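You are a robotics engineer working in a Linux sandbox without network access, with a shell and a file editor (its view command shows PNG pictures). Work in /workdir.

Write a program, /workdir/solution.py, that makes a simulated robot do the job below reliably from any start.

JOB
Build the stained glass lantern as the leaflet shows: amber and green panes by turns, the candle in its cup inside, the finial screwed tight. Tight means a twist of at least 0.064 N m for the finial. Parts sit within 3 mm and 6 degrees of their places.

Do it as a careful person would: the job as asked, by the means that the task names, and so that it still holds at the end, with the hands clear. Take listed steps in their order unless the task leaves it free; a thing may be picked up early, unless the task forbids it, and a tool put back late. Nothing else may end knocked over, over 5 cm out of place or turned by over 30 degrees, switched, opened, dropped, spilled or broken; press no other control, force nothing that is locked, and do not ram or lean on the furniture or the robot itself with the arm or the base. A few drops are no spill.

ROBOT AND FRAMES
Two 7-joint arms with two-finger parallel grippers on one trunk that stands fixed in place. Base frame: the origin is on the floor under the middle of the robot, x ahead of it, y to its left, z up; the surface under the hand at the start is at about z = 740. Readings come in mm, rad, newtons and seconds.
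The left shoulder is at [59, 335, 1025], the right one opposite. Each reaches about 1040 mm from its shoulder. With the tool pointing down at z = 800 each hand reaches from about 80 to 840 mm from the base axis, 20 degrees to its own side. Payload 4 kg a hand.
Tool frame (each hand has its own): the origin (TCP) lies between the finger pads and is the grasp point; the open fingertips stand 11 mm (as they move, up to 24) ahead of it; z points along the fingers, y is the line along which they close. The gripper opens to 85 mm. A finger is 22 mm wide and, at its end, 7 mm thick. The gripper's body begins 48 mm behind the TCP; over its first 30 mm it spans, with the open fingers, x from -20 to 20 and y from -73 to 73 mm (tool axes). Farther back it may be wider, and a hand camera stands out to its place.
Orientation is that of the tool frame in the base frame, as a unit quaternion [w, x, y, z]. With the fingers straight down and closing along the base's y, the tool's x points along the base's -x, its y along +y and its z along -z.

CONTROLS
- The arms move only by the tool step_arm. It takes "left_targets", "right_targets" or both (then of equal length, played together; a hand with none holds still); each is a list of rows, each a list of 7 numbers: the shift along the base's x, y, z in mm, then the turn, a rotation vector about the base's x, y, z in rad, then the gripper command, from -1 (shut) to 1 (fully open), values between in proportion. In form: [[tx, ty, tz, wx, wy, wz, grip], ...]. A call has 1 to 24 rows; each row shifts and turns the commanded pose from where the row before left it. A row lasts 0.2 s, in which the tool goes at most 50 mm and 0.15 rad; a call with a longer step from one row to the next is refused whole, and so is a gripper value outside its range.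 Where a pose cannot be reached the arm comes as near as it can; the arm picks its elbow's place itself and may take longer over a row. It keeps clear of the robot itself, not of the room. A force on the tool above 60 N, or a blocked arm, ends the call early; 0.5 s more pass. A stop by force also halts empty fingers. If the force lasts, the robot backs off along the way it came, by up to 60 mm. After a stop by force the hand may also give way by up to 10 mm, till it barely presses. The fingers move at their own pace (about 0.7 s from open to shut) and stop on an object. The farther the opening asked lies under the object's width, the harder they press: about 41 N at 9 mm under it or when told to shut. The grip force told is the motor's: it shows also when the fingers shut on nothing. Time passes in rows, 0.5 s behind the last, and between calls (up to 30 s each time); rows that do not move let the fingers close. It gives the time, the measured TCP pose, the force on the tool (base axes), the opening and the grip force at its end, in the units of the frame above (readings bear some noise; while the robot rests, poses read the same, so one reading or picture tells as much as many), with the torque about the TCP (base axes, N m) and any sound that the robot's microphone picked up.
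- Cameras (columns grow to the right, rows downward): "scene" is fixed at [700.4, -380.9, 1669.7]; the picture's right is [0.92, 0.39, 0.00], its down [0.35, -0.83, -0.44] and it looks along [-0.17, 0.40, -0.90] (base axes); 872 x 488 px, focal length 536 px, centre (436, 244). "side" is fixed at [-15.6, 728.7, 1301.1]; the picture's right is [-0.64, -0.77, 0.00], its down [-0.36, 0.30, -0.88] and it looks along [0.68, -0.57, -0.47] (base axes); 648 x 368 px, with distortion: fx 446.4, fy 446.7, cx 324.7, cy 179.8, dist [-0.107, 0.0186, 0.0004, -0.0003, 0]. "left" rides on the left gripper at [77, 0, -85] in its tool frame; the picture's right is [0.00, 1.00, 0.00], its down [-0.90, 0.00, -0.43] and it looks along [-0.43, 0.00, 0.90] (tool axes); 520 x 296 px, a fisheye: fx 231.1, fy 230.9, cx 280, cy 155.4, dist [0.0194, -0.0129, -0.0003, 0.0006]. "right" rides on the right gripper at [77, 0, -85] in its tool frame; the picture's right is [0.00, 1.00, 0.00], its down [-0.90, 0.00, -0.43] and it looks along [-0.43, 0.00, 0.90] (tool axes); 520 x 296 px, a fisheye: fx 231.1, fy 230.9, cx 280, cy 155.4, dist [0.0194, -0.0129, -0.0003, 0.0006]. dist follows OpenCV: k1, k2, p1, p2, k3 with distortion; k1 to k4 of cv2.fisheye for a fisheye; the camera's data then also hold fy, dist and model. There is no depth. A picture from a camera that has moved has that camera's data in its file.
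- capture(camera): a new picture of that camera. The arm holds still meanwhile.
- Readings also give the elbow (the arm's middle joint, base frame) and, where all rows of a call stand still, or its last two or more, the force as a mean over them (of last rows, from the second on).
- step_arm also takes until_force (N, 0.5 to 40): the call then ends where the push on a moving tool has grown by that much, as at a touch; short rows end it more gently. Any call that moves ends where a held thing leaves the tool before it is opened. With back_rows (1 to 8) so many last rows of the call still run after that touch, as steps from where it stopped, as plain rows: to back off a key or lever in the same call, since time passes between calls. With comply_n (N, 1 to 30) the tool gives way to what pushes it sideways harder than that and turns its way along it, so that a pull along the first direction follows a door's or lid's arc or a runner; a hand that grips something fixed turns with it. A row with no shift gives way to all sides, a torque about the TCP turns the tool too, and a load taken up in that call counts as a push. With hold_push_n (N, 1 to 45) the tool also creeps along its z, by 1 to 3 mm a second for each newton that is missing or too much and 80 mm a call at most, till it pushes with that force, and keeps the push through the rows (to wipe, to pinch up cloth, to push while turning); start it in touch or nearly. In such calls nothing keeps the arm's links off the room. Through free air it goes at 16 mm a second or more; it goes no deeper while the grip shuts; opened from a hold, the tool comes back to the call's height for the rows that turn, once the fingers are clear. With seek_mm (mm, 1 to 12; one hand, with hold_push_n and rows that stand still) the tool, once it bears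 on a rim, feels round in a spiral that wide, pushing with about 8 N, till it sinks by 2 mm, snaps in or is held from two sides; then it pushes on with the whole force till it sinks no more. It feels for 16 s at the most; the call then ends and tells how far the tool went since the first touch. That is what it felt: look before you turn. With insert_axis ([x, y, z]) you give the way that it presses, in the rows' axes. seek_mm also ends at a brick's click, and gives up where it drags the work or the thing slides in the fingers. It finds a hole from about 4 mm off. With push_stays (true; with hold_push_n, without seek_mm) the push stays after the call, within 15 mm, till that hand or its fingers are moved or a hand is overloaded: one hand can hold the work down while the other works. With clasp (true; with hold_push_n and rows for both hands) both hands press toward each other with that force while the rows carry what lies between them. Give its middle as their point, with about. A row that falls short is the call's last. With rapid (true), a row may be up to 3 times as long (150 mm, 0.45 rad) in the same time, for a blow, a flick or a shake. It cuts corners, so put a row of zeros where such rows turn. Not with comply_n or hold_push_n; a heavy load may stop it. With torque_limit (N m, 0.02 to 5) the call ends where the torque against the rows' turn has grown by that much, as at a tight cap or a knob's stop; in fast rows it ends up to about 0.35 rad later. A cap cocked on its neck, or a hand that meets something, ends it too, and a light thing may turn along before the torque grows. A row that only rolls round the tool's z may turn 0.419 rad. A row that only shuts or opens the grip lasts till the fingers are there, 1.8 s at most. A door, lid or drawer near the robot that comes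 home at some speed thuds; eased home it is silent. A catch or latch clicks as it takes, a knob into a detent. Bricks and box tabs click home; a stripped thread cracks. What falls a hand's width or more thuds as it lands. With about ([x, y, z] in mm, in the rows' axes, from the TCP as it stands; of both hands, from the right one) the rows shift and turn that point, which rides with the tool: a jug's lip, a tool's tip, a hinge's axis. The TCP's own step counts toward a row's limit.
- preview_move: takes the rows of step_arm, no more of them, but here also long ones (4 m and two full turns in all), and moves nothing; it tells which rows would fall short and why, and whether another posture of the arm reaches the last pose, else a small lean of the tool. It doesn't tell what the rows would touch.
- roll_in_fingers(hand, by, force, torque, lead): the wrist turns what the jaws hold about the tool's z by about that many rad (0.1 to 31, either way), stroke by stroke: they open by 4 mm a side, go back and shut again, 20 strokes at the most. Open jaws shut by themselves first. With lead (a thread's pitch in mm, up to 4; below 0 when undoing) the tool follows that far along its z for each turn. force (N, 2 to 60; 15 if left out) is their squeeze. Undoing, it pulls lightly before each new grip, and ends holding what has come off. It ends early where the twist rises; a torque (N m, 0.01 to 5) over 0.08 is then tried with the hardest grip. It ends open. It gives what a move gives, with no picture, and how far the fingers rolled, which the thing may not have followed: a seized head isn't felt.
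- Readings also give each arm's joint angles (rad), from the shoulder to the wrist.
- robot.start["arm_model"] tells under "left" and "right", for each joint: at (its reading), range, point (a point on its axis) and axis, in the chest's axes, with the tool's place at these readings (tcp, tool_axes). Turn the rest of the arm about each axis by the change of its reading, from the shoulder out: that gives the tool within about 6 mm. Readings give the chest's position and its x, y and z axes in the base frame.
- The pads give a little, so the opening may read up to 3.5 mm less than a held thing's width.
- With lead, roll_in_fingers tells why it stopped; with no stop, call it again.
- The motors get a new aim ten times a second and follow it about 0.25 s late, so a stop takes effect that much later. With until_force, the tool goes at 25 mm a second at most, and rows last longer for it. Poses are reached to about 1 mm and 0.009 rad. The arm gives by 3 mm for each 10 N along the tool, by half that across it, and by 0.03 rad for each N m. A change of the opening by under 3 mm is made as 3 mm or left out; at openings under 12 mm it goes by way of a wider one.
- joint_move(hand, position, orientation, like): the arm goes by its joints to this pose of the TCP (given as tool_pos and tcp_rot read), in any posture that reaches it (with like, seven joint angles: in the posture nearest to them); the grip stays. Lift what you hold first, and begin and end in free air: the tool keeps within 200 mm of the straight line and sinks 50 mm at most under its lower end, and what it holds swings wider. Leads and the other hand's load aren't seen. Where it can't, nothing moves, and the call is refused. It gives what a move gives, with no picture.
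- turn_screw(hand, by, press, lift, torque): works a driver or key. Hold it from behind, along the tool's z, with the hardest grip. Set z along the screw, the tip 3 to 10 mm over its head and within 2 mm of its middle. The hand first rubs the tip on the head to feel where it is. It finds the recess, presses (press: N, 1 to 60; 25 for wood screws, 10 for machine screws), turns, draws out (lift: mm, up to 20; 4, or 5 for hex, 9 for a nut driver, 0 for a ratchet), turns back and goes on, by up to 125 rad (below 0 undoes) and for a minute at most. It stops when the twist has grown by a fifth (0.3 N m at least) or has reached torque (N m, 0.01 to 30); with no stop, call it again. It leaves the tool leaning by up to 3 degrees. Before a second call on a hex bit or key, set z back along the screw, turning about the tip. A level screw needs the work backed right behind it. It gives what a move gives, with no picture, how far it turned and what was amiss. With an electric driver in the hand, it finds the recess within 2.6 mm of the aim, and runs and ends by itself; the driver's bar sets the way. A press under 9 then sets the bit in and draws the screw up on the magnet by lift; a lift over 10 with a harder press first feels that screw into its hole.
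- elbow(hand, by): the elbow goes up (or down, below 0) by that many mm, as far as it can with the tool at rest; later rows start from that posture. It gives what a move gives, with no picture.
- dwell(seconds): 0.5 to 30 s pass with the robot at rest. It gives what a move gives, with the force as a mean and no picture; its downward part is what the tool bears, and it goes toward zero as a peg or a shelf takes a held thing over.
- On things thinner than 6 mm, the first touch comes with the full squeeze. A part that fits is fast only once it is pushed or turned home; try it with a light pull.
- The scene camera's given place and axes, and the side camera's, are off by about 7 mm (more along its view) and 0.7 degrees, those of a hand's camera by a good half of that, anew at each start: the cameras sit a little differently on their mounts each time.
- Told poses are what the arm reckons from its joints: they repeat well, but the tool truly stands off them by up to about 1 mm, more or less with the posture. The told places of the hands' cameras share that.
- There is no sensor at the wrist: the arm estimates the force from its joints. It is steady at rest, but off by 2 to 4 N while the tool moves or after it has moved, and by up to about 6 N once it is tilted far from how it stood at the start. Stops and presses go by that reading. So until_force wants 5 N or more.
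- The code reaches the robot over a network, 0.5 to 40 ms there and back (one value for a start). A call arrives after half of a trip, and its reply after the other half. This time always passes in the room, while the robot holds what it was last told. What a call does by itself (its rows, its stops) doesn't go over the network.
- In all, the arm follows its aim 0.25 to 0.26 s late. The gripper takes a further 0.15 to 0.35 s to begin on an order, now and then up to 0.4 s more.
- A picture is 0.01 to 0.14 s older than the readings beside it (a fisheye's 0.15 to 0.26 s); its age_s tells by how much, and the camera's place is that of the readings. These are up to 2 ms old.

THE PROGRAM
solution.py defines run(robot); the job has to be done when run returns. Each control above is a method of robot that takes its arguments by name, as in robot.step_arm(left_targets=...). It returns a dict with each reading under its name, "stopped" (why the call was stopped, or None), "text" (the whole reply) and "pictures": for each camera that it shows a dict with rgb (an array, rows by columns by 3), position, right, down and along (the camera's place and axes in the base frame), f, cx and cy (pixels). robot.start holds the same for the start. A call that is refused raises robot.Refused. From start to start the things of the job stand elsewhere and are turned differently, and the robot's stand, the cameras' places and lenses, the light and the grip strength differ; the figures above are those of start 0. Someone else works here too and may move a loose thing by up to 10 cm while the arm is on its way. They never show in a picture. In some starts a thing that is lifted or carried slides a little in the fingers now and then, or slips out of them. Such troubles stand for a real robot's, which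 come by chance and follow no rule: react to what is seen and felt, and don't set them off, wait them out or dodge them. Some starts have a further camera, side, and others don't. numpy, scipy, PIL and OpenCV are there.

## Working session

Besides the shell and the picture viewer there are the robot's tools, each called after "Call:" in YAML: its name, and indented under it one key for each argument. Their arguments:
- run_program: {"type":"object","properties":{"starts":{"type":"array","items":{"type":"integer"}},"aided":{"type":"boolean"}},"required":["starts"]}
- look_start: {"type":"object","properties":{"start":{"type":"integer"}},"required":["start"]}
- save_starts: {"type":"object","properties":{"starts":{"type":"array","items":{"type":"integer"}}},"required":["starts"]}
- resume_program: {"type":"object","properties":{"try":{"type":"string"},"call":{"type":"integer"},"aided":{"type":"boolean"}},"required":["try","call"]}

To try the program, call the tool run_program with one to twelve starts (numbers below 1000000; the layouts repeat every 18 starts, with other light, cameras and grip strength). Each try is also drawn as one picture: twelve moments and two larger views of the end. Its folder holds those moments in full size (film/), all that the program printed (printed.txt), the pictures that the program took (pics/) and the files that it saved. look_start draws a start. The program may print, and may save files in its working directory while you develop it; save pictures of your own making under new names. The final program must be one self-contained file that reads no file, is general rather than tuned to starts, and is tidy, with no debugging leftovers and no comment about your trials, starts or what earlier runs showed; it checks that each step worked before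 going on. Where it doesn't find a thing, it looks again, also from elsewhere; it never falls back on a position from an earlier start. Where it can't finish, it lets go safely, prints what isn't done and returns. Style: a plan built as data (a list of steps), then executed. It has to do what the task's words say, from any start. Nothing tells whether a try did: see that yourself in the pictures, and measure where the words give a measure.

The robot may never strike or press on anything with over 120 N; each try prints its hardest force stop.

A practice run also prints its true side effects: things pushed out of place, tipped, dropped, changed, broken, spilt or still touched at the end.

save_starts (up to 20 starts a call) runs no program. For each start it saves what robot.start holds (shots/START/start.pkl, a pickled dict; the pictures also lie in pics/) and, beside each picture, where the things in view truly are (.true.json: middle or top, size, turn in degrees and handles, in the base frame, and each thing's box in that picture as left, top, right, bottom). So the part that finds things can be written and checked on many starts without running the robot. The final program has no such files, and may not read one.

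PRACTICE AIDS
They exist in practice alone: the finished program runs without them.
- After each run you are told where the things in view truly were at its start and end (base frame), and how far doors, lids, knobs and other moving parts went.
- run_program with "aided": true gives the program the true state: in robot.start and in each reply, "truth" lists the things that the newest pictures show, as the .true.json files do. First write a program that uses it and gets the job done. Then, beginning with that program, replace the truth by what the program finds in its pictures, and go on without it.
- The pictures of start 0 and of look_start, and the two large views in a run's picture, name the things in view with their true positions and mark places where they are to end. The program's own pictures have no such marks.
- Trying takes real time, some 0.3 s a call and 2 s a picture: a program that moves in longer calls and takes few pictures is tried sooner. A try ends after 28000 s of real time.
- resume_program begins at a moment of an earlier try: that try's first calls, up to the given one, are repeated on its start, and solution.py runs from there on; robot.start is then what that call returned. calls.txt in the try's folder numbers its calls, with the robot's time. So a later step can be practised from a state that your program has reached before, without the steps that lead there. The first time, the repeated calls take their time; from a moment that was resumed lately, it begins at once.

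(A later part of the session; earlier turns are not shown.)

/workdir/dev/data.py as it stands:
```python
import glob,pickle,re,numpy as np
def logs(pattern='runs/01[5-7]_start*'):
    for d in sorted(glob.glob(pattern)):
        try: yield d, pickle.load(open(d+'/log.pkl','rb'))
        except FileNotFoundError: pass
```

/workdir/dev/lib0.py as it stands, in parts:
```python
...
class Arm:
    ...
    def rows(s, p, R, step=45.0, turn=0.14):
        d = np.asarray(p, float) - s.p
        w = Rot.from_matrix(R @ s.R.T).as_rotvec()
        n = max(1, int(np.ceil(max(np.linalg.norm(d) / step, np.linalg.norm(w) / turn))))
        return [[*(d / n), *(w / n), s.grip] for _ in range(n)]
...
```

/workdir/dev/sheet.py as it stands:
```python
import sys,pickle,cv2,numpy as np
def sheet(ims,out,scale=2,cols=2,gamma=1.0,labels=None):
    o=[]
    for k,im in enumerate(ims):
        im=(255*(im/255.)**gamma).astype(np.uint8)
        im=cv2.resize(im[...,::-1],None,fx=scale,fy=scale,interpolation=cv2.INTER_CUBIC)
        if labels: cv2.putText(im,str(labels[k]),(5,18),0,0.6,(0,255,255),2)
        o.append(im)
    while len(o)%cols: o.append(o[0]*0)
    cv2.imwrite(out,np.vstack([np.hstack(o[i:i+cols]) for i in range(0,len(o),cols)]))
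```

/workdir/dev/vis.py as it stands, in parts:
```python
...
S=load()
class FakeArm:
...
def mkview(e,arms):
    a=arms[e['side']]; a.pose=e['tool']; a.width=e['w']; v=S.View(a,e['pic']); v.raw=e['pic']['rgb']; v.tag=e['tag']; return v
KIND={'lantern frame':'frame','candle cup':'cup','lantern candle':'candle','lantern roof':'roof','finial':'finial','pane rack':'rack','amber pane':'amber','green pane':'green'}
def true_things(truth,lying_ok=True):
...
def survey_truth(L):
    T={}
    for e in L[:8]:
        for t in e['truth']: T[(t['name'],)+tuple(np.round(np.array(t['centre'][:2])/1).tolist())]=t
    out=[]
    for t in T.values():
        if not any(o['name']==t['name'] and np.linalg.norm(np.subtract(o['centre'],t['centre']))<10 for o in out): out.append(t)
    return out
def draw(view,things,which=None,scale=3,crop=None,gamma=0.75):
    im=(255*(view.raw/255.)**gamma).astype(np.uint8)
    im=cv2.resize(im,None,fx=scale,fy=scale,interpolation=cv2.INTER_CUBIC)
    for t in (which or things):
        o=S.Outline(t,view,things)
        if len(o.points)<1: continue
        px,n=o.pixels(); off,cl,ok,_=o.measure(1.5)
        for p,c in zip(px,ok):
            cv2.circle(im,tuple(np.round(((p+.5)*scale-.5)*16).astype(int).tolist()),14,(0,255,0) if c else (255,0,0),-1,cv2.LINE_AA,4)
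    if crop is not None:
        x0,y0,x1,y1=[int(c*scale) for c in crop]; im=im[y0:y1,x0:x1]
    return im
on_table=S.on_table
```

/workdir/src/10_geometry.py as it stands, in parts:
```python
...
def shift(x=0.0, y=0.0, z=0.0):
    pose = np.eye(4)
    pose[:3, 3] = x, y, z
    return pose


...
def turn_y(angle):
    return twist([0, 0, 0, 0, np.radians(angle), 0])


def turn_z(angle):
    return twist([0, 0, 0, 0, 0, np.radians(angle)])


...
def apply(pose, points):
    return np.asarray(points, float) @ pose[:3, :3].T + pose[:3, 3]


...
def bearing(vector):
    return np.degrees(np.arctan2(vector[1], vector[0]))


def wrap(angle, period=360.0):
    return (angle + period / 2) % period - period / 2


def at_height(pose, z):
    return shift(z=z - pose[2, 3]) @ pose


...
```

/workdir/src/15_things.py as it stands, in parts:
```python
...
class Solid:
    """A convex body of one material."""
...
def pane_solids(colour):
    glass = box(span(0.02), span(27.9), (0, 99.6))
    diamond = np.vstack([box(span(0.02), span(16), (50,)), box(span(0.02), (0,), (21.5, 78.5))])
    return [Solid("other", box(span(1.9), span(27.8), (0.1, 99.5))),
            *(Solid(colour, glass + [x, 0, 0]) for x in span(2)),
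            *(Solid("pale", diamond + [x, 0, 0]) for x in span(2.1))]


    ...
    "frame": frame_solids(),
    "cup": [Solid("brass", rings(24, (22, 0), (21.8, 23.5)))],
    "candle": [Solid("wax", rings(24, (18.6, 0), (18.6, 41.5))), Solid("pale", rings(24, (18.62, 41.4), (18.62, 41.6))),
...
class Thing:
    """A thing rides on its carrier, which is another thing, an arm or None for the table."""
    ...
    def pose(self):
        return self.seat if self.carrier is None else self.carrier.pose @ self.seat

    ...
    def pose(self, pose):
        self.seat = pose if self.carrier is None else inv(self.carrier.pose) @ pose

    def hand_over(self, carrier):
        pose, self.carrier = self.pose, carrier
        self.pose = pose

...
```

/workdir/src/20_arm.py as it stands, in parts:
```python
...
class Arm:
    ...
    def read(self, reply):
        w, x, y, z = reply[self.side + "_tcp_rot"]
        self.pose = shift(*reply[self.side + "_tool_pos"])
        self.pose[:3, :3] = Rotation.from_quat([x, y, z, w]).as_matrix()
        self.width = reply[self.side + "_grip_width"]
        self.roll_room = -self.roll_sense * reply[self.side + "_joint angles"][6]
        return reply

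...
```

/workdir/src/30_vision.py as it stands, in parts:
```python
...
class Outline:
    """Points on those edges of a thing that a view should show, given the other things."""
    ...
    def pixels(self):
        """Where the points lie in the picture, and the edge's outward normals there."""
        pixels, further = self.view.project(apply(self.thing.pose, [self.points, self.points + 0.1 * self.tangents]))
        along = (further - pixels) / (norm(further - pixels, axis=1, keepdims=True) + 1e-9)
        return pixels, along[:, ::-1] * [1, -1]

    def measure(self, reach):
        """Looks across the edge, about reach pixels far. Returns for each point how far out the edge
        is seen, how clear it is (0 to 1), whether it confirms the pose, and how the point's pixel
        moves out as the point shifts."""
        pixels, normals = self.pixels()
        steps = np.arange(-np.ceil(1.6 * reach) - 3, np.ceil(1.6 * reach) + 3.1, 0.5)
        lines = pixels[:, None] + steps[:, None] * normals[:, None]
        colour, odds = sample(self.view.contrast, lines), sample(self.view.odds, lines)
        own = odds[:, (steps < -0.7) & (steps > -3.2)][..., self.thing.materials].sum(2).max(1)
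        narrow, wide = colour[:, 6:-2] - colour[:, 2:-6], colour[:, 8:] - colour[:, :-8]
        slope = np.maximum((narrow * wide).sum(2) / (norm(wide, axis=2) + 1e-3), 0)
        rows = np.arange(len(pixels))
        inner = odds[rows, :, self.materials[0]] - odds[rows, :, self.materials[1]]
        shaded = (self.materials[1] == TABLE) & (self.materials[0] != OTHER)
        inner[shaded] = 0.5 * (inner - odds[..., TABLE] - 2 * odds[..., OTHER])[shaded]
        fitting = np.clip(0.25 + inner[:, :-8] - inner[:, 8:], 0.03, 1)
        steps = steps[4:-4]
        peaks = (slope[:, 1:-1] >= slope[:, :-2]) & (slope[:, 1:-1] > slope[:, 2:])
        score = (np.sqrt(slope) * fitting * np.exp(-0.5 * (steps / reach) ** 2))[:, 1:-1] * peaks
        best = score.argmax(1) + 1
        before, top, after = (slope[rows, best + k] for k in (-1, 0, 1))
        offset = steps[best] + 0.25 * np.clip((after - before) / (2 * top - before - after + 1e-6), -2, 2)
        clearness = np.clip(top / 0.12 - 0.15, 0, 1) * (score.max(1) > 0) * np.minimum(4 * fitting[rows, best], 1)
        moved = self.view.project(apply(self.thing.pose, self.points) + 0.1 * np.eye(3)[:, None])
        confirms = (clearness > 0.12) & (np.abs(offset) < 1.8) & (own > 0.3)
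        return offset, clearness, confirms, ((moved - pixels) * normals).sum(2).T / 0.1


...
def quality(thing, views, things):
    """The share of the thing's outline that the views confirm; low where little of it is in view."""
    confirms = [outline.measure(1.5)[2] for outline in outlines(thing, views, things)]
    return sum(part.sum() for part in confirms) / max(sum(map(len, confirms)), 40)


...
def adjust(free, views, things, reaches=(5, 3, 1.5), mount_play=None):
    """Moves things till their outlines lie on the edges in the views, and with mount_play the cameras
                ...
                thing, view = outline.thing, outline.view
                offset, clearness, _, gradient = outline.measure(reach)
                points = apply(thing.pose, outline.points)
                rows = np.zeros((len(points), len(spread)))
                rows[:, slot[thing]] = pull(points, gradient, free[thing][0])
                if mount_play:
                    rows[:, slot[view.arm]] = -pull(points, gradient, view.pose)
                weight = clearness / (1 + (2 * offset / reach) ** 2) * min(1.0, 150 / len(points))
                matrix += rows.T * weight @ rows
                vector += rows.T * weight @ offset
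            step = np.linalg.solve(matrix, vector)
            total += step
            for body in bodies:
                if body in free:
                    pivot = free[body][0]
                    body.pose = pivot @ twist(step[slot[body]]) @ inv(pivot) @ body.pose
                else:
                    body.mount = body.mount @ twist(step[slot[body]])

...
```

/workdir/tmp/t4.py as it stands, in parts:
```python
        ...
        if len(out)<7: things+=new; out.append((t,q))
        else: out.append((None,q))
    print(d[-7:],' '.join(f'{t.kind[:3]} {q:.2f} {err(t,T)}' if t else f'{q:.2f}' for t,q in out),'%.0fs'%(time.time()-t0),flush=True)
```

```bash
cd /workdir && python - <<'E'
s=open('src/30_vision.py').read()
s=s.replace('''        own = odds[:, (steps < -0.7) & (steps > -3.2)][..., self.thing.materials].sum(2).max(1)
''','''        own = odds[..., self.thing.materials].sum(2)
        alien = odds[..., [TABLE, OTHER]].sum(2) + 1 - own
        stands_out = ((own[:, (steps < -0.7) & (steps > -3.2)].max(1) > 0.3)
                      & ((alien[:, steps > 2].mean(1) > 0.5) | (self.materials[1] != TABLE)))
''').replace("& (own > 0.3)","& stands_out")
open('src/30_vision.py','w').write(s)
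E
sed -i "s/else f'{q:.2f}' for t,q in out/else f'{q[0]:.2f}'+(str(q[1][:2].astype(int)) if q[0]>.4 else '') for t,q in out/; s/out.append((None,q))/out.append((None,(q,t.middle)))/; s/{q:.2f} {err(t,T)}/{q:.2f}/" tmp/t4.py; python tmp/t4.py
```

```text
_start0 fra 0.92 roo 0.96 rac 0.88 rac 0.88 cup 0.99 fin 0.97 can 0.97 0.07 0.09 0.56[359 690] 0.00 0.00 0.50[ 824 -127] 5s
_start1 fra 0.93 roo 0.97 rac 0.95 rac 0.88 cup 0.95 fin 0.97 can 0.97 0.05 0.04 0.02 0.00 0.00 0.43[732 346] 5s
_start2 fra 0.90 roo 0.94 rac 0.85 rac 0.80 cup 0.88 fin 0.88 can 0.94 0.06 0.05 0.49[307 638] 0.00 0.00 0.39 5s
_start3 fra 0.88 roo 0.93 rac 0.91 rac 0.83 cup 0.77 fin 0.95 can 0.95 0.08 0.11 0.51[359 691] 0.00 0.00 0.51[ 844 -167] 5s
_start4 fra 0.90 roo 0.94 rac 0.92 rac 0.86 cup 0.77 fin 0.88 can 0.96 0.04 0.05 0.06 0.00 0.00 0.46[774  51] 5s
start23 fra 0.92 roo 0.98 rac 0.95 rac 0.94 cup 0.90 fin 0.95 can 0.96 0.05 0.06 0.45[313 688] 0.00 0.00 0.49[759 161] 5s
start24 fra 0.91 roo 0.82 rac 0.93 rac 0.82 cup 0.80 fin 0.98 can 0.98 0.04 0.08 0.04 0.00 0.00 0.48[803 -17] 5s
start26 fra 0.90 roo 0.87 rac 0.94 rac 0.93 cup 0.78 fin 0.95 can 0.93 0.04 0.06 0.01 0.00 0.00 0.39 6s
start27 fra 0.92 roo 0.95 rac 0.91 rac 0.86 cup 0.85 fin 0.98 can 0.97 0.06 0.08 0.05 0.00 0.00 0.40[780  -1] 6s
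start28 fra 0.92 roo 0.97 rac 0.95 rac 0.87 cup 0.87 fin 0.96 can 0.97 0.07 0.09 0.47[358 689] 0.00 0.00 0.52[777 -94] 6s
start29 fra 0.91 roo 0.94 rac 0.93 rac 0.86 cup 0.95 fin 0.96 can 0.92 0.08 0.05 0.71[273 691] 0.04 0.12 0.49[808 -85] 6s
start30 fra 0.81 roo 0.94 rac 0.94 rac 0.75 cup 0.86 fin 0.97 can 0.97 0.04 0.04 0.02 0.00 0.00 0.49[ 784 -188] 6s
start31 fra 0.92 roo 0.94 rac 0.96 rac 0.74 cup 0.70 fin 0.97 can 0.95 0.12 0.15 0.02 0.19 0.14 0.41[812 -43] 7s
start32 fra 0.93 roo 0.96 rac 0.95 rac 0.85 cup 0.82 fin 0.99 can 0.93 0.05 0.05 0.06 0.00 0.00 0.43[777 -45] 6s
start33 fra 0.88 roo 0.81 rac 0.90 rac 0.88 cup 0.91 fin 0.98 can 0.98 0.08 0.11 0.38 0.00 0.00 0.45[ 864 -118] 6s
start34 fra 0.97 roo 0.96 rac 0.95 rac 0.89 cup 0.95 fin 0.95 can 0.95 0.04 0.08 0.07 0.00 0.00 0.62[810 -11] 6s
```

```bash
cd /workdir && cat > dev/calib.py <<'E'
from vis import *
def calibrated(L):
    arms={s:FakeArm(s) for s in('left','right')}
    V=[mkview(e,arms) for e in L[:8]]; T=true_things(survey_truth(L))
    S.adjust({v.hand:(np.eye(4),[0]*6) for v in V},V,[],reaches=(10,6,3,1.5),mount_play=(4,4,8,.3,.3,.3))
    for _ in range(2): S.adjust({t:on_table(t) for t in T if t.kind not in('amber','green')},V,T,mount_play=(2,2,3,.4,.4,.4),reaches=(4,2,1.5))
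    return arms
E
cat > tmp/t5.py <<'E'
import sys,time; sys.path.insert(0,'dev')
from calib import *
rng=np.random.default_rng(0); R={}; bad=[]
for d,L in logs():
    arms=calibrated(L)
    for e in L:
        if not e['tag'].startswith(('hover','aside')) : continue
        v=mkview(e,arms); T=true_things(e['truth'],False); kind=e['held'].split()[0]
        P=e['tool']@e['hold']
        c=[t for t in T if t.kind==kind]
        if not c: continue
        true=min(c,key=lambda t:S.norm(t.middle-S.Thing(kind,P).middle)); h=S.Thing(kind,P); T=[t for t in T if t is not true]+[h]
        base=[t for t in T if t.kind==('roof' if kind=='finial' else 'frame')]
        if not base or e['tag']=='hover roof': b=None
        else:
            b=base[0]; B=b.pose; b0=b.middle
            for t in T:
                if t not in(b,h) and S.norm((t.middle-b0)[:2])<70: t.hand_over(b)
            b.pose=S.shift(*rng.normal(0,1.5,2))@b.pose
        best=None
        for dz in (0,8,16):
            h.pose=e['tool']@S.shift(z=dz)@e['hold']
            S.adjust({h:(e['tool']@S.shift(z=12),(2,1,5,1,4,3 if kind=='roof' else 1))},[v],T,reaches=(6,3,1.5))
            q=S.quality(h,[v],T)
            if best is None or q>best[0]: best=q,h.pose,dz
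        q,h.pose,dz=best; Rt=e['tool'][:3,:3].T
        eh=Rt@(h.middle-true.middle); eb=np.zeros(3); qb=1; yaw=0
        if b: S.adjust({b:on_table(b)},[v],T); qb=S.quality(b,[v],T); eb=Rt@(b.middle-b0); yaw=S.wrap(S.bearing(b.pose[:3,0])-S.bearing(B[:3,0]))
        tilt=np.degrees(np.arccos(h.pose[2,2])); tt=[t for t in e['truth'] if S.norm(t['centre']-true.middle)<1.5][0]['tilt']
        R.setdefault(e['tag'][:11],[]).append([q,qb,*eh,*eb[:2],yaw,*(eh-eb)[:2],tilt-tt,dz])
        if q<.6 or qb<.6 or S.norm((eh-eb)[:2])>2.2 and b: bad.append(draw(v,T,[h]+[b]*bool(b),scale=2,crop=(150,10,410,290))); print(d[-7:],e['tag'],np.array(R[e['tag'][:11]][-1]).round(1))
print('q qb held(xyz) base(x y yaw) rel(x y) tilt dz')
for k,r in R.items(): r=np.array(r); print(k,len(r),'minq',r[:,:2].min(0),'\n  mean',r.mean(0),'\n  sd  ',r.std(0))
if bad: sheet(bad[:9],'tmp/a.png',scale=1,cols=3)
E
time python tmp/t5.py
```

```text
Traceback (most recent call last):
  File "/workdir/tmp/t5.py", line 29, in <module>
    tilt=np.degrees(np.arccos(h.pose[2,2])); tt=[t for t in e['truth'] if S.norm(t['centre']-true.middle)<1.5][0]['tilt']
                                                ~~~~~~~~~~~~~~~~~~~~~~~~~~~~~~~~~~~~~~~~~~~~~~~~~~~~~~~~~~~~~~^^^
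IndexError: list index out of range

real	0m1.776s
user	0m1.663s
sys	0m0.098s
```

```bash
cd /workdir && sed -i "s/tt=\[t for t in e\['truth'\] if S.norm(t\['centre'\]-true.middle)<1.5\]\[0\]\['tilt'\]/tt=min(e['truth'],key=lambda t:S.norm(t['centre']-true.middle))['tilt']/" tmp/t5.py && time python tmp/t5.py
```

```text
_start1 hover amber pane 2 [ 0.8  0.9 -2.5  0.9  2.1  0.   0.2 -0.3 -2.5  0.6 -0.1  8. ]
_start1 hover finial [ 0.5  1.   1.6  0.7  6.5  0.1 -0.2 -0.3  1.5  0.9 13.2  8. ]
_start2 hover cup [ 0.6  0.8  2.  -0.1 -2.4  0.4 -0.1 -0.1  1.6 -0.1  0.7  0. ]
_start2 hover finial [ 0.6  0.9 -0.1 -0.2  7.6 -0.6 -0.5  0.1  0.5  0.3 10.   8. ]
_start3 hover finial [ 0.6  1.   4.3 -0.3  3.8 -0.1 -0.6 -0.5  4.3  0.3 15.1  8. ]
start26 hover cup [ 0.6  0.9  0.6 -0.  -2.7 -1.9  0.5 -0.5  2.4 -0.6  1.3  0. ]
start26 hover amber pane 3 [ 0.9  0.7 -2.2  0.5  2.3  1.6 -0.3  0.  -3.8  0.7  0.3  8. ]
start26 hover amber pane 3 [ 0.7  0.7 -1.2  0.9  0.7  1.6  0.4 -0.3 -2.7  0.5 -0.9  8. ]
start27 hover cup [ 0.6  0.9  1.3  0.4 -2.  -1.1  0.4  0.   2.4  0.   1.4  0. ]
start27 hover finial [ 0.5  1.   1.3  0.7  8.  -0.3  0.1  0.2  1.6  0.6  8.  16. ]
start28 hover finial [ 0.6  0.9  0.3  1.4  7.5 -0.9  0.7 -0.3  1.2  0.7 11.3  8. ]
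start29 hover finial [ 0.6  1.   0.5  2.7  1.7 -1.5 -0.2 -0.5  1.9  2.9  8.5  8. ]
start30 hover amber pane 1 [ 1.   0.8 -2.8  1.   2.2 -0.6  1.6  0.  -2.2 -0.6  0.3  8. ]
start30 hover amber pane 1 [ 0.9  0.8 -5.7  0.8  7.  -0.5  1.4 -0.  -5.2 -0.6 -0.5  8. ]
start30 hover green pane 1 [ 1.   0.6 -1.   0.5 -0.7 -0.4  1.  -0.3 -0.5 -0.6 -0.4  0. ]
start30 hover green pane 3 [ 1.   0.6 -0.7  0.1  0.1 -0.3  1.2 -0.3 -0.4 -1.1 -0.   0. ]
start31 hover finial [ 0.6  0.8 -2.7  0.6 10.7  0.  -0.3  0.3 -2.7  0.9  5.5 16. ]
q qb held(xyz) base(x y yaw) rel(x y) tilt dz
hover cup 17 minq [0.57 0.83] 
  mean [ 0.66  0.92  1.19  0.3  -2.47 -0.21 -0.   -0.05  1.4   0.3   0.81  1.88] 
  sd   [0.05 0.03 0.53 0.49 0.64 0.76 0.51 0.3  0.55 0.41 0.39 3.39]
hover candl 16 minq [0.78 0.64] 
  mean [ 0.87  0.9  -0.52  0.08  0.83  0.07  0.16 -0.06 -0.6  -0.08  1.16  0.  ] 
  sd   [0.08 0.07 0.92 0.66 0.78 0.82 0.7  0.3  0.71 0.42 1.14 0.  ]
hover amber 57 minq [0.66 0.69] 
  mean [ 0.88  0.82 -0.73  0.22  0.05  0.09  0.07 -0.06 -0.82  0.16 -0.05  5.19] 
  sd   [0.07 0.06 1.02 0.57 1.32 0.65 0.65 0.23 0.94 0.52 0.66 4.62]
hover green 51 minq [0.85 0.57] 
  mean [ 0.94  0.76 -0.42  0.49 -0.22  0.08  0.46 -0.15 -0.5   0.03 -0.16  1.88] 
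  sd   [0.04 0.06 0.97 0.64 0.94 0.74 0.8  0.2  0.63 0.51 0.53 3.39]
aside roof 16 minq [0.87 0.68] 
  mean [0.93 0.84 0.13 0.17 0.04 0.06 0.16 0.01 0.07 0.01 0.43 3.5 ] 
  sd   [0.03 0.06 0.54 0.49 0.49 0.82 0.83 0.19 0.49 0.92 0.48 6.3 ]
hover roof 17 minq [0.88 1.  ] 
  mean [0.94 1.   0.29 0.25 0.09 0.   0.   0.   0.29 0.25 0.37 4.71] 
  sd   [0.03 0.   0.78 0.44 0.45 0.   0.   0.   0.78 0.44 0.42 6.75]
hover finia 13 minq [0.5  0.84] 
  mean [ 0.61  0.93 -0.11  0.65  6.67 -0.48  0.01 -0.15  0.36  0.64 10.38  9.85] 
  sd   [0.07 0.04 1.96 0.92 2.42 0.71 0.49 0.26 1.9  0.75 2.54 3.37]
real	0m34.541s
user	0m34.172s
sys	0m0.444s
```

View /workdir/tmp/a.png

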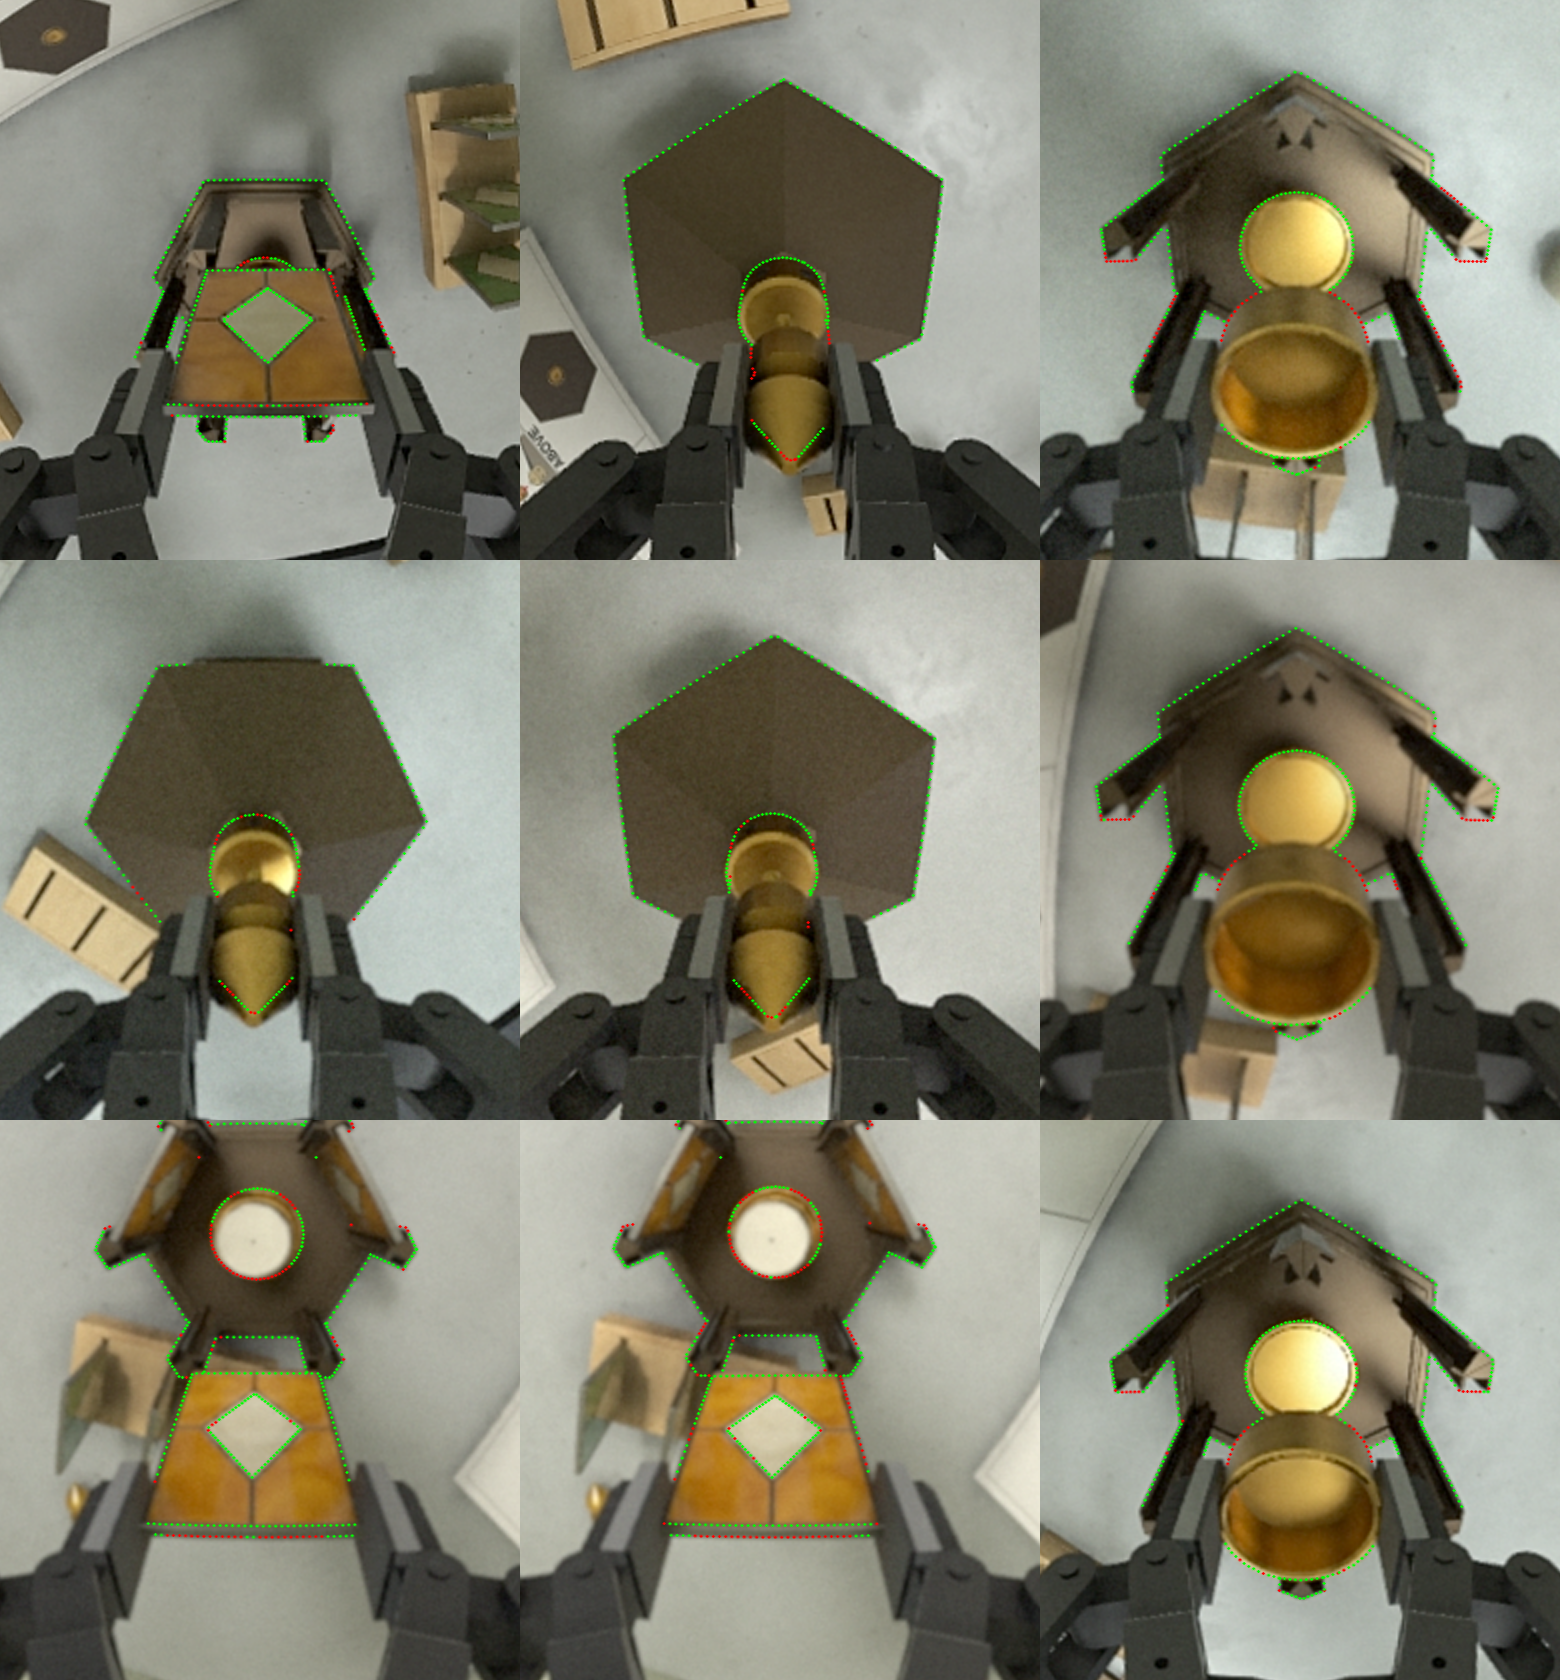

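```bash
cd /workdir && python - <<'E'
s=open('src/30_vision.py').read()
s=s.replace('''                matrix += rows.T * weight @ rows
                vector += rows.T * weight @ offset
''','''                weighted = rows.T * weight
                weighted -= np.outer(weighted.sum(1), weight) / (weight.sum() + BLUR ** -2)
                matrix += weighted @ rows
                vector += weighted @ offset
''')
s=s.replace('''GLINT = ''','''BLUR = 0.4                                                  # pixels by which a whole outline may look too wide
GLINT = ''',1)
open('src/30_vision.py','w').write(s)
E
sed -i 's/rings(24, (22, 0), (21.8, 23.5))/rings(24, (22.4, 0), (22.2, 23.8))/' src/15_things.py
cat > tmp/t5.py <<'E'
import sys,time; sys.path.insert(0,'dev')
from calib import *
rng=np.random.default_rng(0); R={}; bad=[]
if len(sys.argv)>1: exec(sys.argv[1])
for d,L in logs():
    arms=calibrated(L)
    for e in L:
        if not e['tag'].startswith(('hover','aside','grip','carry','turned')) or e['held']=='frame': continue
        v=mkview(e,arms); T=true_things(e['truth'],False); kind=e['held'].split()[0]
        grip=e['tag'].startswith('grip')
        if grip: hold=S.shift(*rng.normal(0,1,1))@e['hold']
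        P=e['tool']@hold
        h=S.Thing(kind,P); ts=[t for t in e['truth'] if KIND.get(t['name'])==kind]
        if not ts: continue
        H=ts[0]['size'][2]/2; tt=min(ts,key=lambda t:S.norm(t['centre']-S.apply(P,[0,0,H]))); 
        T=[t for t in T if t.kind!=kind or S.norm(S.apply(t.pose,[0,0,H])-tt['centre'])>2]+[h]
        base=[t for t in T if t.kind==('roof' if kind=='finial' else 'frame')]
        if not base or e['tag']=='hover roof' or not e['tag'].startswith(('hover','aside')): b=None
        else:
            b=base[0]; B=b.pose; b0=b.middle
            for t in T:
                if t not in(b,h) and S.norm((t.middle-b0)[:2])<70: t.hand_over(b)
            b.pose=S.shift(*rng.normal(0,1.5,2))@b.pose
        pane=kind in('amber','green')
        if grip:
            piv=S.shift(*P[:3,3])@S.turn_z(S.bearing(e['tool'][:3,1])-90)
            S.adjust({h:(piv,(2,1,.2,.5*pane,3*pane,2))},[v],T,reaches=(4,2,1.5)); q=S.quality(h,[v],T)
        else:
            best=None
            for dz in (0,8,16):
                h.pose=e['tool']@S.shift(z=dz)@hold
                S.adjust({h:(e['tool']@S.shift(z=12),(.6,.5,6,.5,2.5*pane+.5,2 if kind=='roof' else .5))},[v],T,reaches=(6,3,2,1.5))
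                q=S.quality(h,[v],T)
                if best is None or q>best[0]+.1: best=q,h.pose,dz
            q,h.pose,dz=best
        Rt=e['tool'][:3,:3].T; hold=S.inv(e['tool'])@h.pose
        eh=Rt@(S.apply(h.pose,[0,0,H])-tt['centre']); eb=np.zeros(3); qb=1; yaw=0
        if b: S.adjust({b:on_table(b)},[v],T); qb=S.quality(b,[v],T); eb=Rt@(b.middle-b0); yaw=S.wrap(S.bearing(b.pose[:3,0])-S.bearing(B[:3,0]))
        tilt=np.degrees(np.arccos(np.clip(h.pose[2,2],-1,1)))
        R.setdefault(e['tag'][:10],[]).append([q,qb,*eh,*eb[:2],yaw,*(eh-eb)[:2],tilt-tt['tilt']])
        if (q<.55 or qb<.55 or S.norm((eh-eb)[:2])>2.4 and b) and not (kind=='finial' and e['tag'][0]=='h'): bad.append(draw(v,T,[h]+[b]*bool(b),scale=2,crop=(150,10,410,290))); print(d[-7:],e['tag'],np.array(R[e['tag'][:10]][-1]).round(1))
print('q qb held(xyz) base(x y yaw) rel(x y) tilt')
for k,r in R.items(): r=np.array(r); print(k,len(r),'minq',r[:,:2].min(0),'\n  mean',r.mean(0),'\n  sd  ',r.std(0))
if bad: sheet(bad[:9],'tmp/a.png',scale=1,cols=3)
E
time python tmp/t5.py
```

```text
_start0 hover green pane 3 [ 0.9  0.7 -1.2 -0.5  3.   1.3 -0.6  0.1 -2.5  0.  -0. ]
start24 hover green pane 1 [ 0.9  0.8 -1.4  0.   1.5  1.3 -0.7  0.2 -2.7  0.7  0.6]
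start26 hover amber pane 3 [ 0.8  0.7 -1.1  1.   0.7  1.5  0.  -0.  -2.6  0.9 -0.5]
start26 hover amber pane 3 [ 0.8  0.7 -1.8  1.2  1.8  1.4  0.7 -0.3 -3.3  0.5 -1.4]
start30 hover green pane 3 [ 1.   0.5 -0.9 -0.   0.5 -0.5  0.9 -0.3 -0.4 -1.  -0.3]
start33 hover amber pane 3 [ 0.8  0.8 -2.2  0.3  1.8  0.5 -0.2 -0.1 -2.7  0.4  1.3]
q qb held(xyz) base(x y yaw) rel(x y) tilt
grip cup 16 minq [0.68 1.  ] 
  mean [ 0.76  1.   -0.52  0.29 -0.    0.    0.    0.   -0.52  0.29  0.01] 
  sd   [0.04 0.   0.69 0.59 0.04 0.   0.   0.   0.69 0.59 0.03]
hover cup 17 minq [0.56 0.82] 
  mean [ 0.63  0.92 -0.19  0.37 -0.34 -0.22  0.1  -0.11  0.03  0.27  0.22] 
  sd   [0.04 0.03 0.5  0.53 0.92 0.78 0.55 0.29 0.64 0.43 0.08]
grip candl 16 minq [0.74 1.  ] 
  mean [0.91 1.   0.3  0.36 0.02 0.   0.   0.   0.3  0.36 0.01] 
  sd   [0.07 0.   0.72 0.62 0.03 0.   0.   0.   0.72 0.62 0.03]
hover cand 16 minq [0.72 0.63] 
  mean [ 0.85  0.9   0.19  0.1   0.26  0.1   0.14 -0.05  0.09 -0.04  0.19] 
  sd   [0.1  0.07 0.77 0.63 0.77 0.8  0.69 0.31 0.41 0.43 0.31]
grip amber 48 minq [0.68 1.  ] 
  mean [ 0.82  1.   -0.52  0.48  0.05  0.    0.    0.   -0.52  0.48 -0.55] 
  sd   [0.08 0.   0.59 0.55 0.03 0.   0.   0.   0.59 0.55 1.15]
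hover ambe 57 minq [0.71 0.69] 
  mean [ 0.84  0.82 -1.05  0.32  0.68  0.02  0.2  -0.11 -1.07  0.12 -0.08] 
  sd   [0.07 0.06 0.69 0.62 1.09 0.66 0.65 0.23 0.8  0.54 1.15]
grip green 48 minq [0.77 1.  ] 
  mean [ 0.88  1.   -0.82  0.52  0.08  0.    0.    0.   -0.82  0.52 -0.96] 
  sd   [0.07 0.   0.64 0.73 0.06 0.   0.   0.   0.64 0.73 0.94]
hover gree 51 minq [0.77 0.54] 
  mean [ 0.92  0.76 -0.92  0.54  0.83  0.09  0.34 -0.09 -1.01  0.2  -0.38] 
  sd   [0.06 0.07 0.77 0.64 1.04 0.8  0.8  0.21 0.77 0.51 0.85]
grip roof 16 minq [0.81 1.  ] 
  mean [ 0.9   1.   -0.18  0.14  0.13  0.    0.    0.   -0.18  0.14  0.01] 
  sd   [0.04 0.   0.58 0.55 0.1  0.   0.   0.   0.58 0.55 0.04]
aside roof 16 minq [0.86 0.68] 
  mean [ 0.92  0.84 -0.06  0.15  0.2  -0.06  0.19 -0.05  0.   -0.04  0.29] 
  sd   [0.03 0.05 0.54 0.56 0.64 0.76 0.64 0.18 0.42 0.85 0.41]
hover roof 17 minq [0.88 1.  ] 
  mean [0.93 1.   0.13 0.25 0.27 0.   0.   0.   0.13 0.25 0.31] 
  sd   [0.02 0.   0.76 0.44 0.53 0.   0.   0.   0.76 0.44 0.38]
grip finia 42 minq [0.67 1.  ] 
  mean [ 0.83  1.   -0.5   0.45 -0.27  0.    0.    0.   -0.5   0.45  1.16] 
  sd   [0.07 0.   0.81 0.68 0.47 0.   0.   0.   0.81 0.68 1.05]
carry fini 16 minq [0.74 1.  ] 
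  mean [ 0.86  1.   -0.34  0.81 -0.04  0.    0.    0.   -0.34  0.81  0.89] 
  sd   [0.06 0.   0.74 0.6  0.88 0.   0.   0.   0.74 0.6  0.18]
turned 13 minq [0.59 1.  ] 
  mean [ 0.69  1.   -0.49  0.13 -0.24  0.    0.    0.   -0.49  0.13 -1.46] 
  sd   [0.04 0.   0.85 0.59 0.88 0.   0.   0.   0.85 0.59 0.53]
hover fini 13 minq [0.38 0.86] 
  mean [ 0.43  0.93 -0.59  0.17 -0.65 -0.37  0.05 -0.2  -0.21  0.13  0.19] 
  sd   [0.05 0.04 1.09 0.35 0.74 0.84 0.59 0.29 0.97 0.48 0.32]
real	0m51.183s
user	0m50.252s
sys	0m0.621s
```

```bash
cd /workdir && cat > dev/panefit.py <<'E'
"""fits the pane's apparent shape on the held-pane views"""
import sys; sys.path.insert(0,'dev')
from calib import *
box,span=S.box,S.span
p=dict(w=27.9,z0=0,z1=99.6,x=2,dw=16,dz0=21.5,dz1=78.5,dx=2.1,lt=99.5,lx=1.9)
def solids(p,colour):
    glass = box(span(0.02), span(p['w']), (p['z0'], p['z1']))
    diamond = np.vstack([box(span(0.02), span(p['dw']), (50,)), box(span(0.02), (0,), (p['dz0'], p['dz1']))])
    return [S.Solid("other", box(span(p['x']-.1), span(p['w']-.1), (p['z0']+.1, p['lt']))),*(S.Solid(colour, glass + [x, 0, 0]) for x in span(p['x'])),*(S.Solid("pale", diamond + [x, 0, 0]) for x in span(p['x']+.1))]
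obs=[]
for d,L in logs():
    arms=calibrated(L)
    for e in L:
        if not(e['tag'].startswith('hover') and 'pane' in e['tag']): continue
        v=mkview(e,arms); kind=e['held'].split()[0]; P=e['tool']@e['hold']
        ts=[t for t in e['truth'] if KIND.get(t['name'])==kind]; tt=min(ts,key=lambda t:S.norm(t['centre']-S.apply(P,[0,0,50])))
        P=S.shift(*(tt['centre']-S.apply(P,[0,0,50])))@P
        T=[t for t in true_things(e['truth'],False) if t.kind!=kind or S.norm(t.middle-tt['centre'])>2]
        h=S.Thing(kind,P); piv=S.shift(*tt['centre'])@S.at_height(e['tool'],0)*1; piv[:3,3]=tt['centre']
        # lean from several starts, the centre stays at the truth
        best=None
        for a in (-2,0,2):
            h.pose=piv@S.turn_y(a)@S.inv(piv)@P; S.adjust({h:(piv,(.05,1,.05,.5,2,.5))},[v],T+[h],reaches=(3,2,1.5))
            o=S.Outline(h,v,T); off,cl,ok,_=o.measure(2); c=np.minimum(off**2,4).mean()
            if best is None or c<best[0]: best=c,h.pose
        h.pose=best[1]; o=S.Outline(h,v,T); off,cl,ok,g=o.measure(2.5); px,n=o.pixels()
        pts=o.points; front=np.sign(S.apply(S.inv(h.pose),v.pose[:3,3])[0]); gl=g@h.pose[:3,:3]
        part=np.where(o.materials[0]==S.OTHER,'rim',np.where(o.materials[0]==S.MATERIALS.index('pale'),np.where(pts[:,2]>50,'dia top','dia low'),np.where(pts[:,2]<.1,'foot',np.where(pts[:,2]>99.5,'top',np.where(pts[:,2]>50,'side top','side low')))))
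        lean=np.degrees(np.arccos(h.pose[2,2]))
        obs.append((kind,{k:np.median(off[part==k]) for k in set(part)},{k:np.median(np.linalg.norm(gl[part==k][:,1:],axis=1)) for k in set(part)},lean,tt['tilt']))
for kind in('amber','green'):
    for k in ('foot','side low','side top','top','rim','dia low','dia top'):
        a=np.array([(o[1][k],o[2][k]) for o in obs if o[0]==kind and k in o[1]]); print(kind,k,len(a),'px %.2f sd %.2f  mm %.2f'%(np.median(a[:,0]),a[:,0].std(),np.median(a[:,0]/a[:,1])))
for t in range(5): print(t,np.array([o[3] for o in obs if o[4]==t]).round(1))
E
time python dev/panefit.py
```

```text
amber foot 57 px -0.67 sd 1.39  mm -1.56
amber side low 57 px -0.37 sd 0.89  mm -0.32
amber side top 56 px -0.40 sd 0.65  mm -0.28
amber top 57 px -0.48 sd 0.60  mm -0.36
amber rim 57 px 1.06 sd 0.76  mm 0.86
amber dia low 57 px -0.26 sd 0.59  mm -0.28
amber dia top 57 px 0.96 sd 0.48  mm 0.75
green foot 51 px -0.24 sd 1.92  mm -0.56
green side low 51 px -0.32 sd 0.63  mm -0.26
green side top 49 px -0.42 sd 0.35  mm -0.28
green top 51 px -0.35 sd 0.54  mm -0.24
green rim 51 px 0.13 sd 0.60  mm 0.10
green dia low 51 px -0.20 sd 1.28  mm -0.22
green dia top 51 px 0.77 sd 0.58  mm 0.55
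0 []
1 [1.  0.3 0.4 0.2 2.2 2.8 1.3]
2 [2.3 2.  0.9 0.3 0.4 0.4 0.2 2.2 1.  2.9 2.  4.1 4.6 1.4 1.3 3.2 0.7 0.9 2.3 1.7 1.9 1.9 5.  1.9 3.  1.6 1.4 2.2 3.5 3.8 2.7 1.7 3.6 2.  3.7 1.9 0.6 2.4 1.8 0.9 2.4 2.3 3.5 0.9 1.8 2.5 2.  1.2 0.9 0.4 2.7 1.8 2.9 1.
 3.3 2.5 1.9 0.8 2.  0.7 2.2 0.5 2.3 4.8 0.8 2.  0.8 3.6 0.4 1.9 2.4 0.6 3.2 4.  2.1 2.4 1.9 0.6 1.3 2.3 4.1 2.6 0.2 3.5 0.9 1.6 0.4 3.6 1.7 2.9 2.1 2.9 3.2 0.6 1.5 3.8 1.6 3.4 2.3 0.7]
3 [4.]
4 []
real	0m28.122s
user	0m27.470s
sys	0m0.527s
```

```bash
cd /workdir && python - <<'E'
s=open('src/15_things.py').read()
s=s.replace("glass = box(span(0.02), span(27.9), (0, 99.6))","glass = box(span(0.02), span(27.6), (0.9, 99.3))")
s=s.replace("(0,), (21.5, 78.5))])","(0,), (22.2, 79.6))])").replace("span(16), (50,))","span(16), (50.9,))")
s=s.replace("span(27.8), (0.1, 99.5)","span(27.5), (1, 100)")
open('src/15_things.py','w').write(s)
s=open('src/30_vision.py').read()
s=s.replace("confirms = (clearness > 0.12) & (np.abs(offset) < 1.8) & stands_out","confirms = ((clearness > 0.12) & stands_out) / (1 + (offset / 1.8) ** 4)")
s=s.replace("whether it confirms the pose,","how well it confirms the pose,")
open('src/30_vision.py','w').write(s)
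s=open('dev/vis.py').read()
s=s.replace("if c else","if c>.5 else")
open('dev/vis.py','w').write(s)
E
cat > tmp/t6.py <<'E'
import sys,time; sys.path.insert(0,'dev')
from calib import *
R={}; bad=[]
def best(h,starts,piv,play,v,T,reaches):
    out=[]
    for P in starts:
        h.pose=P; S.adjust({h:(piv,play)},[v],T,reaches=reaches); out.append((S.quality(h,[v],T),len(out),h.pose))
    q,k,h.pose=max(out); return q
for d,L in logs():
    arms=calibrated(L)
    for i,e in enumerate(L):
        if not(e['tag'].startswith(('hover','grip','far')) and 'pane' in e['tag']): continue
        v=mkview(e,arms); name=e['tag'].split(' ',1)[1]; kind=name.split()[0]; stage=e['tag'].split()[0]
        P=e['tool']@hold if stage=='hover' else last if stage=='grip' else e['belief'][name]
        ts=[t for t in e['truth'] if KIND.get(t['name'])==kind]; tt=min(ts,key=lambda t:S.norm(t['centre']-S.apply(P,[0,0,50])))
        T=[t for t in true_things(e['truth'],False) if t.kind!=kind or S.norm(t.middle-tt['centre'])>2]
        h=S.Thing(kind,P); T.append(h)
        if stage=='far':
            rack=min([t for t in T if t.kind=='rack'],key=lambda t:S.norm(t.middle-h.middle)); S.adjust({rack:on_table(rack)},[v],T)
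            seat=min([rack.pose@S.shift(x,0,8) for x in(-48,0,48)],key=lambda Q:S.norm(Q[:3,3]-P[:3,3]))
            q=best(h,[seat@S.turn_y(a) for a in(-2,2)],seat,(.7,2,.1,.3,1.5,1),v,T,(3,2,1.5)); last=h.pose
        elif stage=='grip':
            q=best(h,[P@S.turn_y(a) for a in(0,-3,3)],P,(.7,2,.1,.5,2,1),v,T,(3,2,1.5))
        else:
            q=best(h,[e['tool']@S.shift(z=dz)@hold for dz in(0,7)],e['tool']@S.shift(z=12),(.6,.5,6,.5,2,.5),v,T,(6,3,2,1.5))
        Rt=e['tool'][:3,:3].T; hold=S.inv(e['tool'])@h.pose
        eh=Rt@(S.apply(h.pose,[0,0,50])-tt['centre']); lean=np.degrees(np.arcsin(h.pose[2,0]))
        R.setdefault(stage+' '+kind,[]).append([q,*eh,abs(lean)-tt['tilt']])
        if abs(abs(lean)-tt['tilt'])>1.3 and stage!='far' or q<.5: bad.append(draw(v,T,[h],scale=3,crop=(190,80,370,260))); print(d[-7:],e['tag'],np.array(R[stage+' '+kind][-1]).round(1))
print('q held(xyz) tilt')
for k,r in R.items(): r=np.array(r); print(k,len(r),'minq',r[:,0].min().round(2),'  mean',r.mean(0),'  sd  ',r.std(0))
if bad: sheet(bad[:9],'tmp/a.png',scale=1,cols=3)
E
time python tmp/t6.py
```

```text
_start2 hover amber pane 3 [ 0.9  0.4 -0.1 -0.7  1.4]
start27 hover amber pane 1 [ 0.9 -0.2 -0.7  0.7  1.4]
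start32 grip green pane 2 [ 0.9  0.1  0.9  0.2 -1.4]
q held(xyz) tilt
far amber 48 minq 0.58   mean [ 0.8  -0.08  0.39  0.04 -0.2 ]   sd   [0.08 0.54 0.51 0.03 0.33]
grip amber 48 minq 0.72   mean [ 0.83 -0.02  0.49  0.06 -0.14]   sd   [0.07 0.62 0.56 0.05 0.49]
hover amber 57 minq 0.74   mean [ 0.89 -0.3   0.3   0.   -0.05]   sd   [0.06 0.61 0.63 0.72 0.8 ]
far green 48 minq 0.73   mean [ 0.86 -0.37  0.58  0.04 -0.34]   sd   [0.06 0.59 0.7  0.05 0.29]
grip green 48 minq 0.82   mean [ 0.91 -0.31  0.55  0.09 -0.37]   sd   [0.04 0.67 0.7  0.06 0.51]
hover green 51 minq 0.87   mean [ 0.94 -0.29  0.52  0.45 -0.23]   sd   [0.03 0.72 0.64 0.85 0.55]
real	0m38.202s
user	0m37.774s
sys	0m0.436s
```

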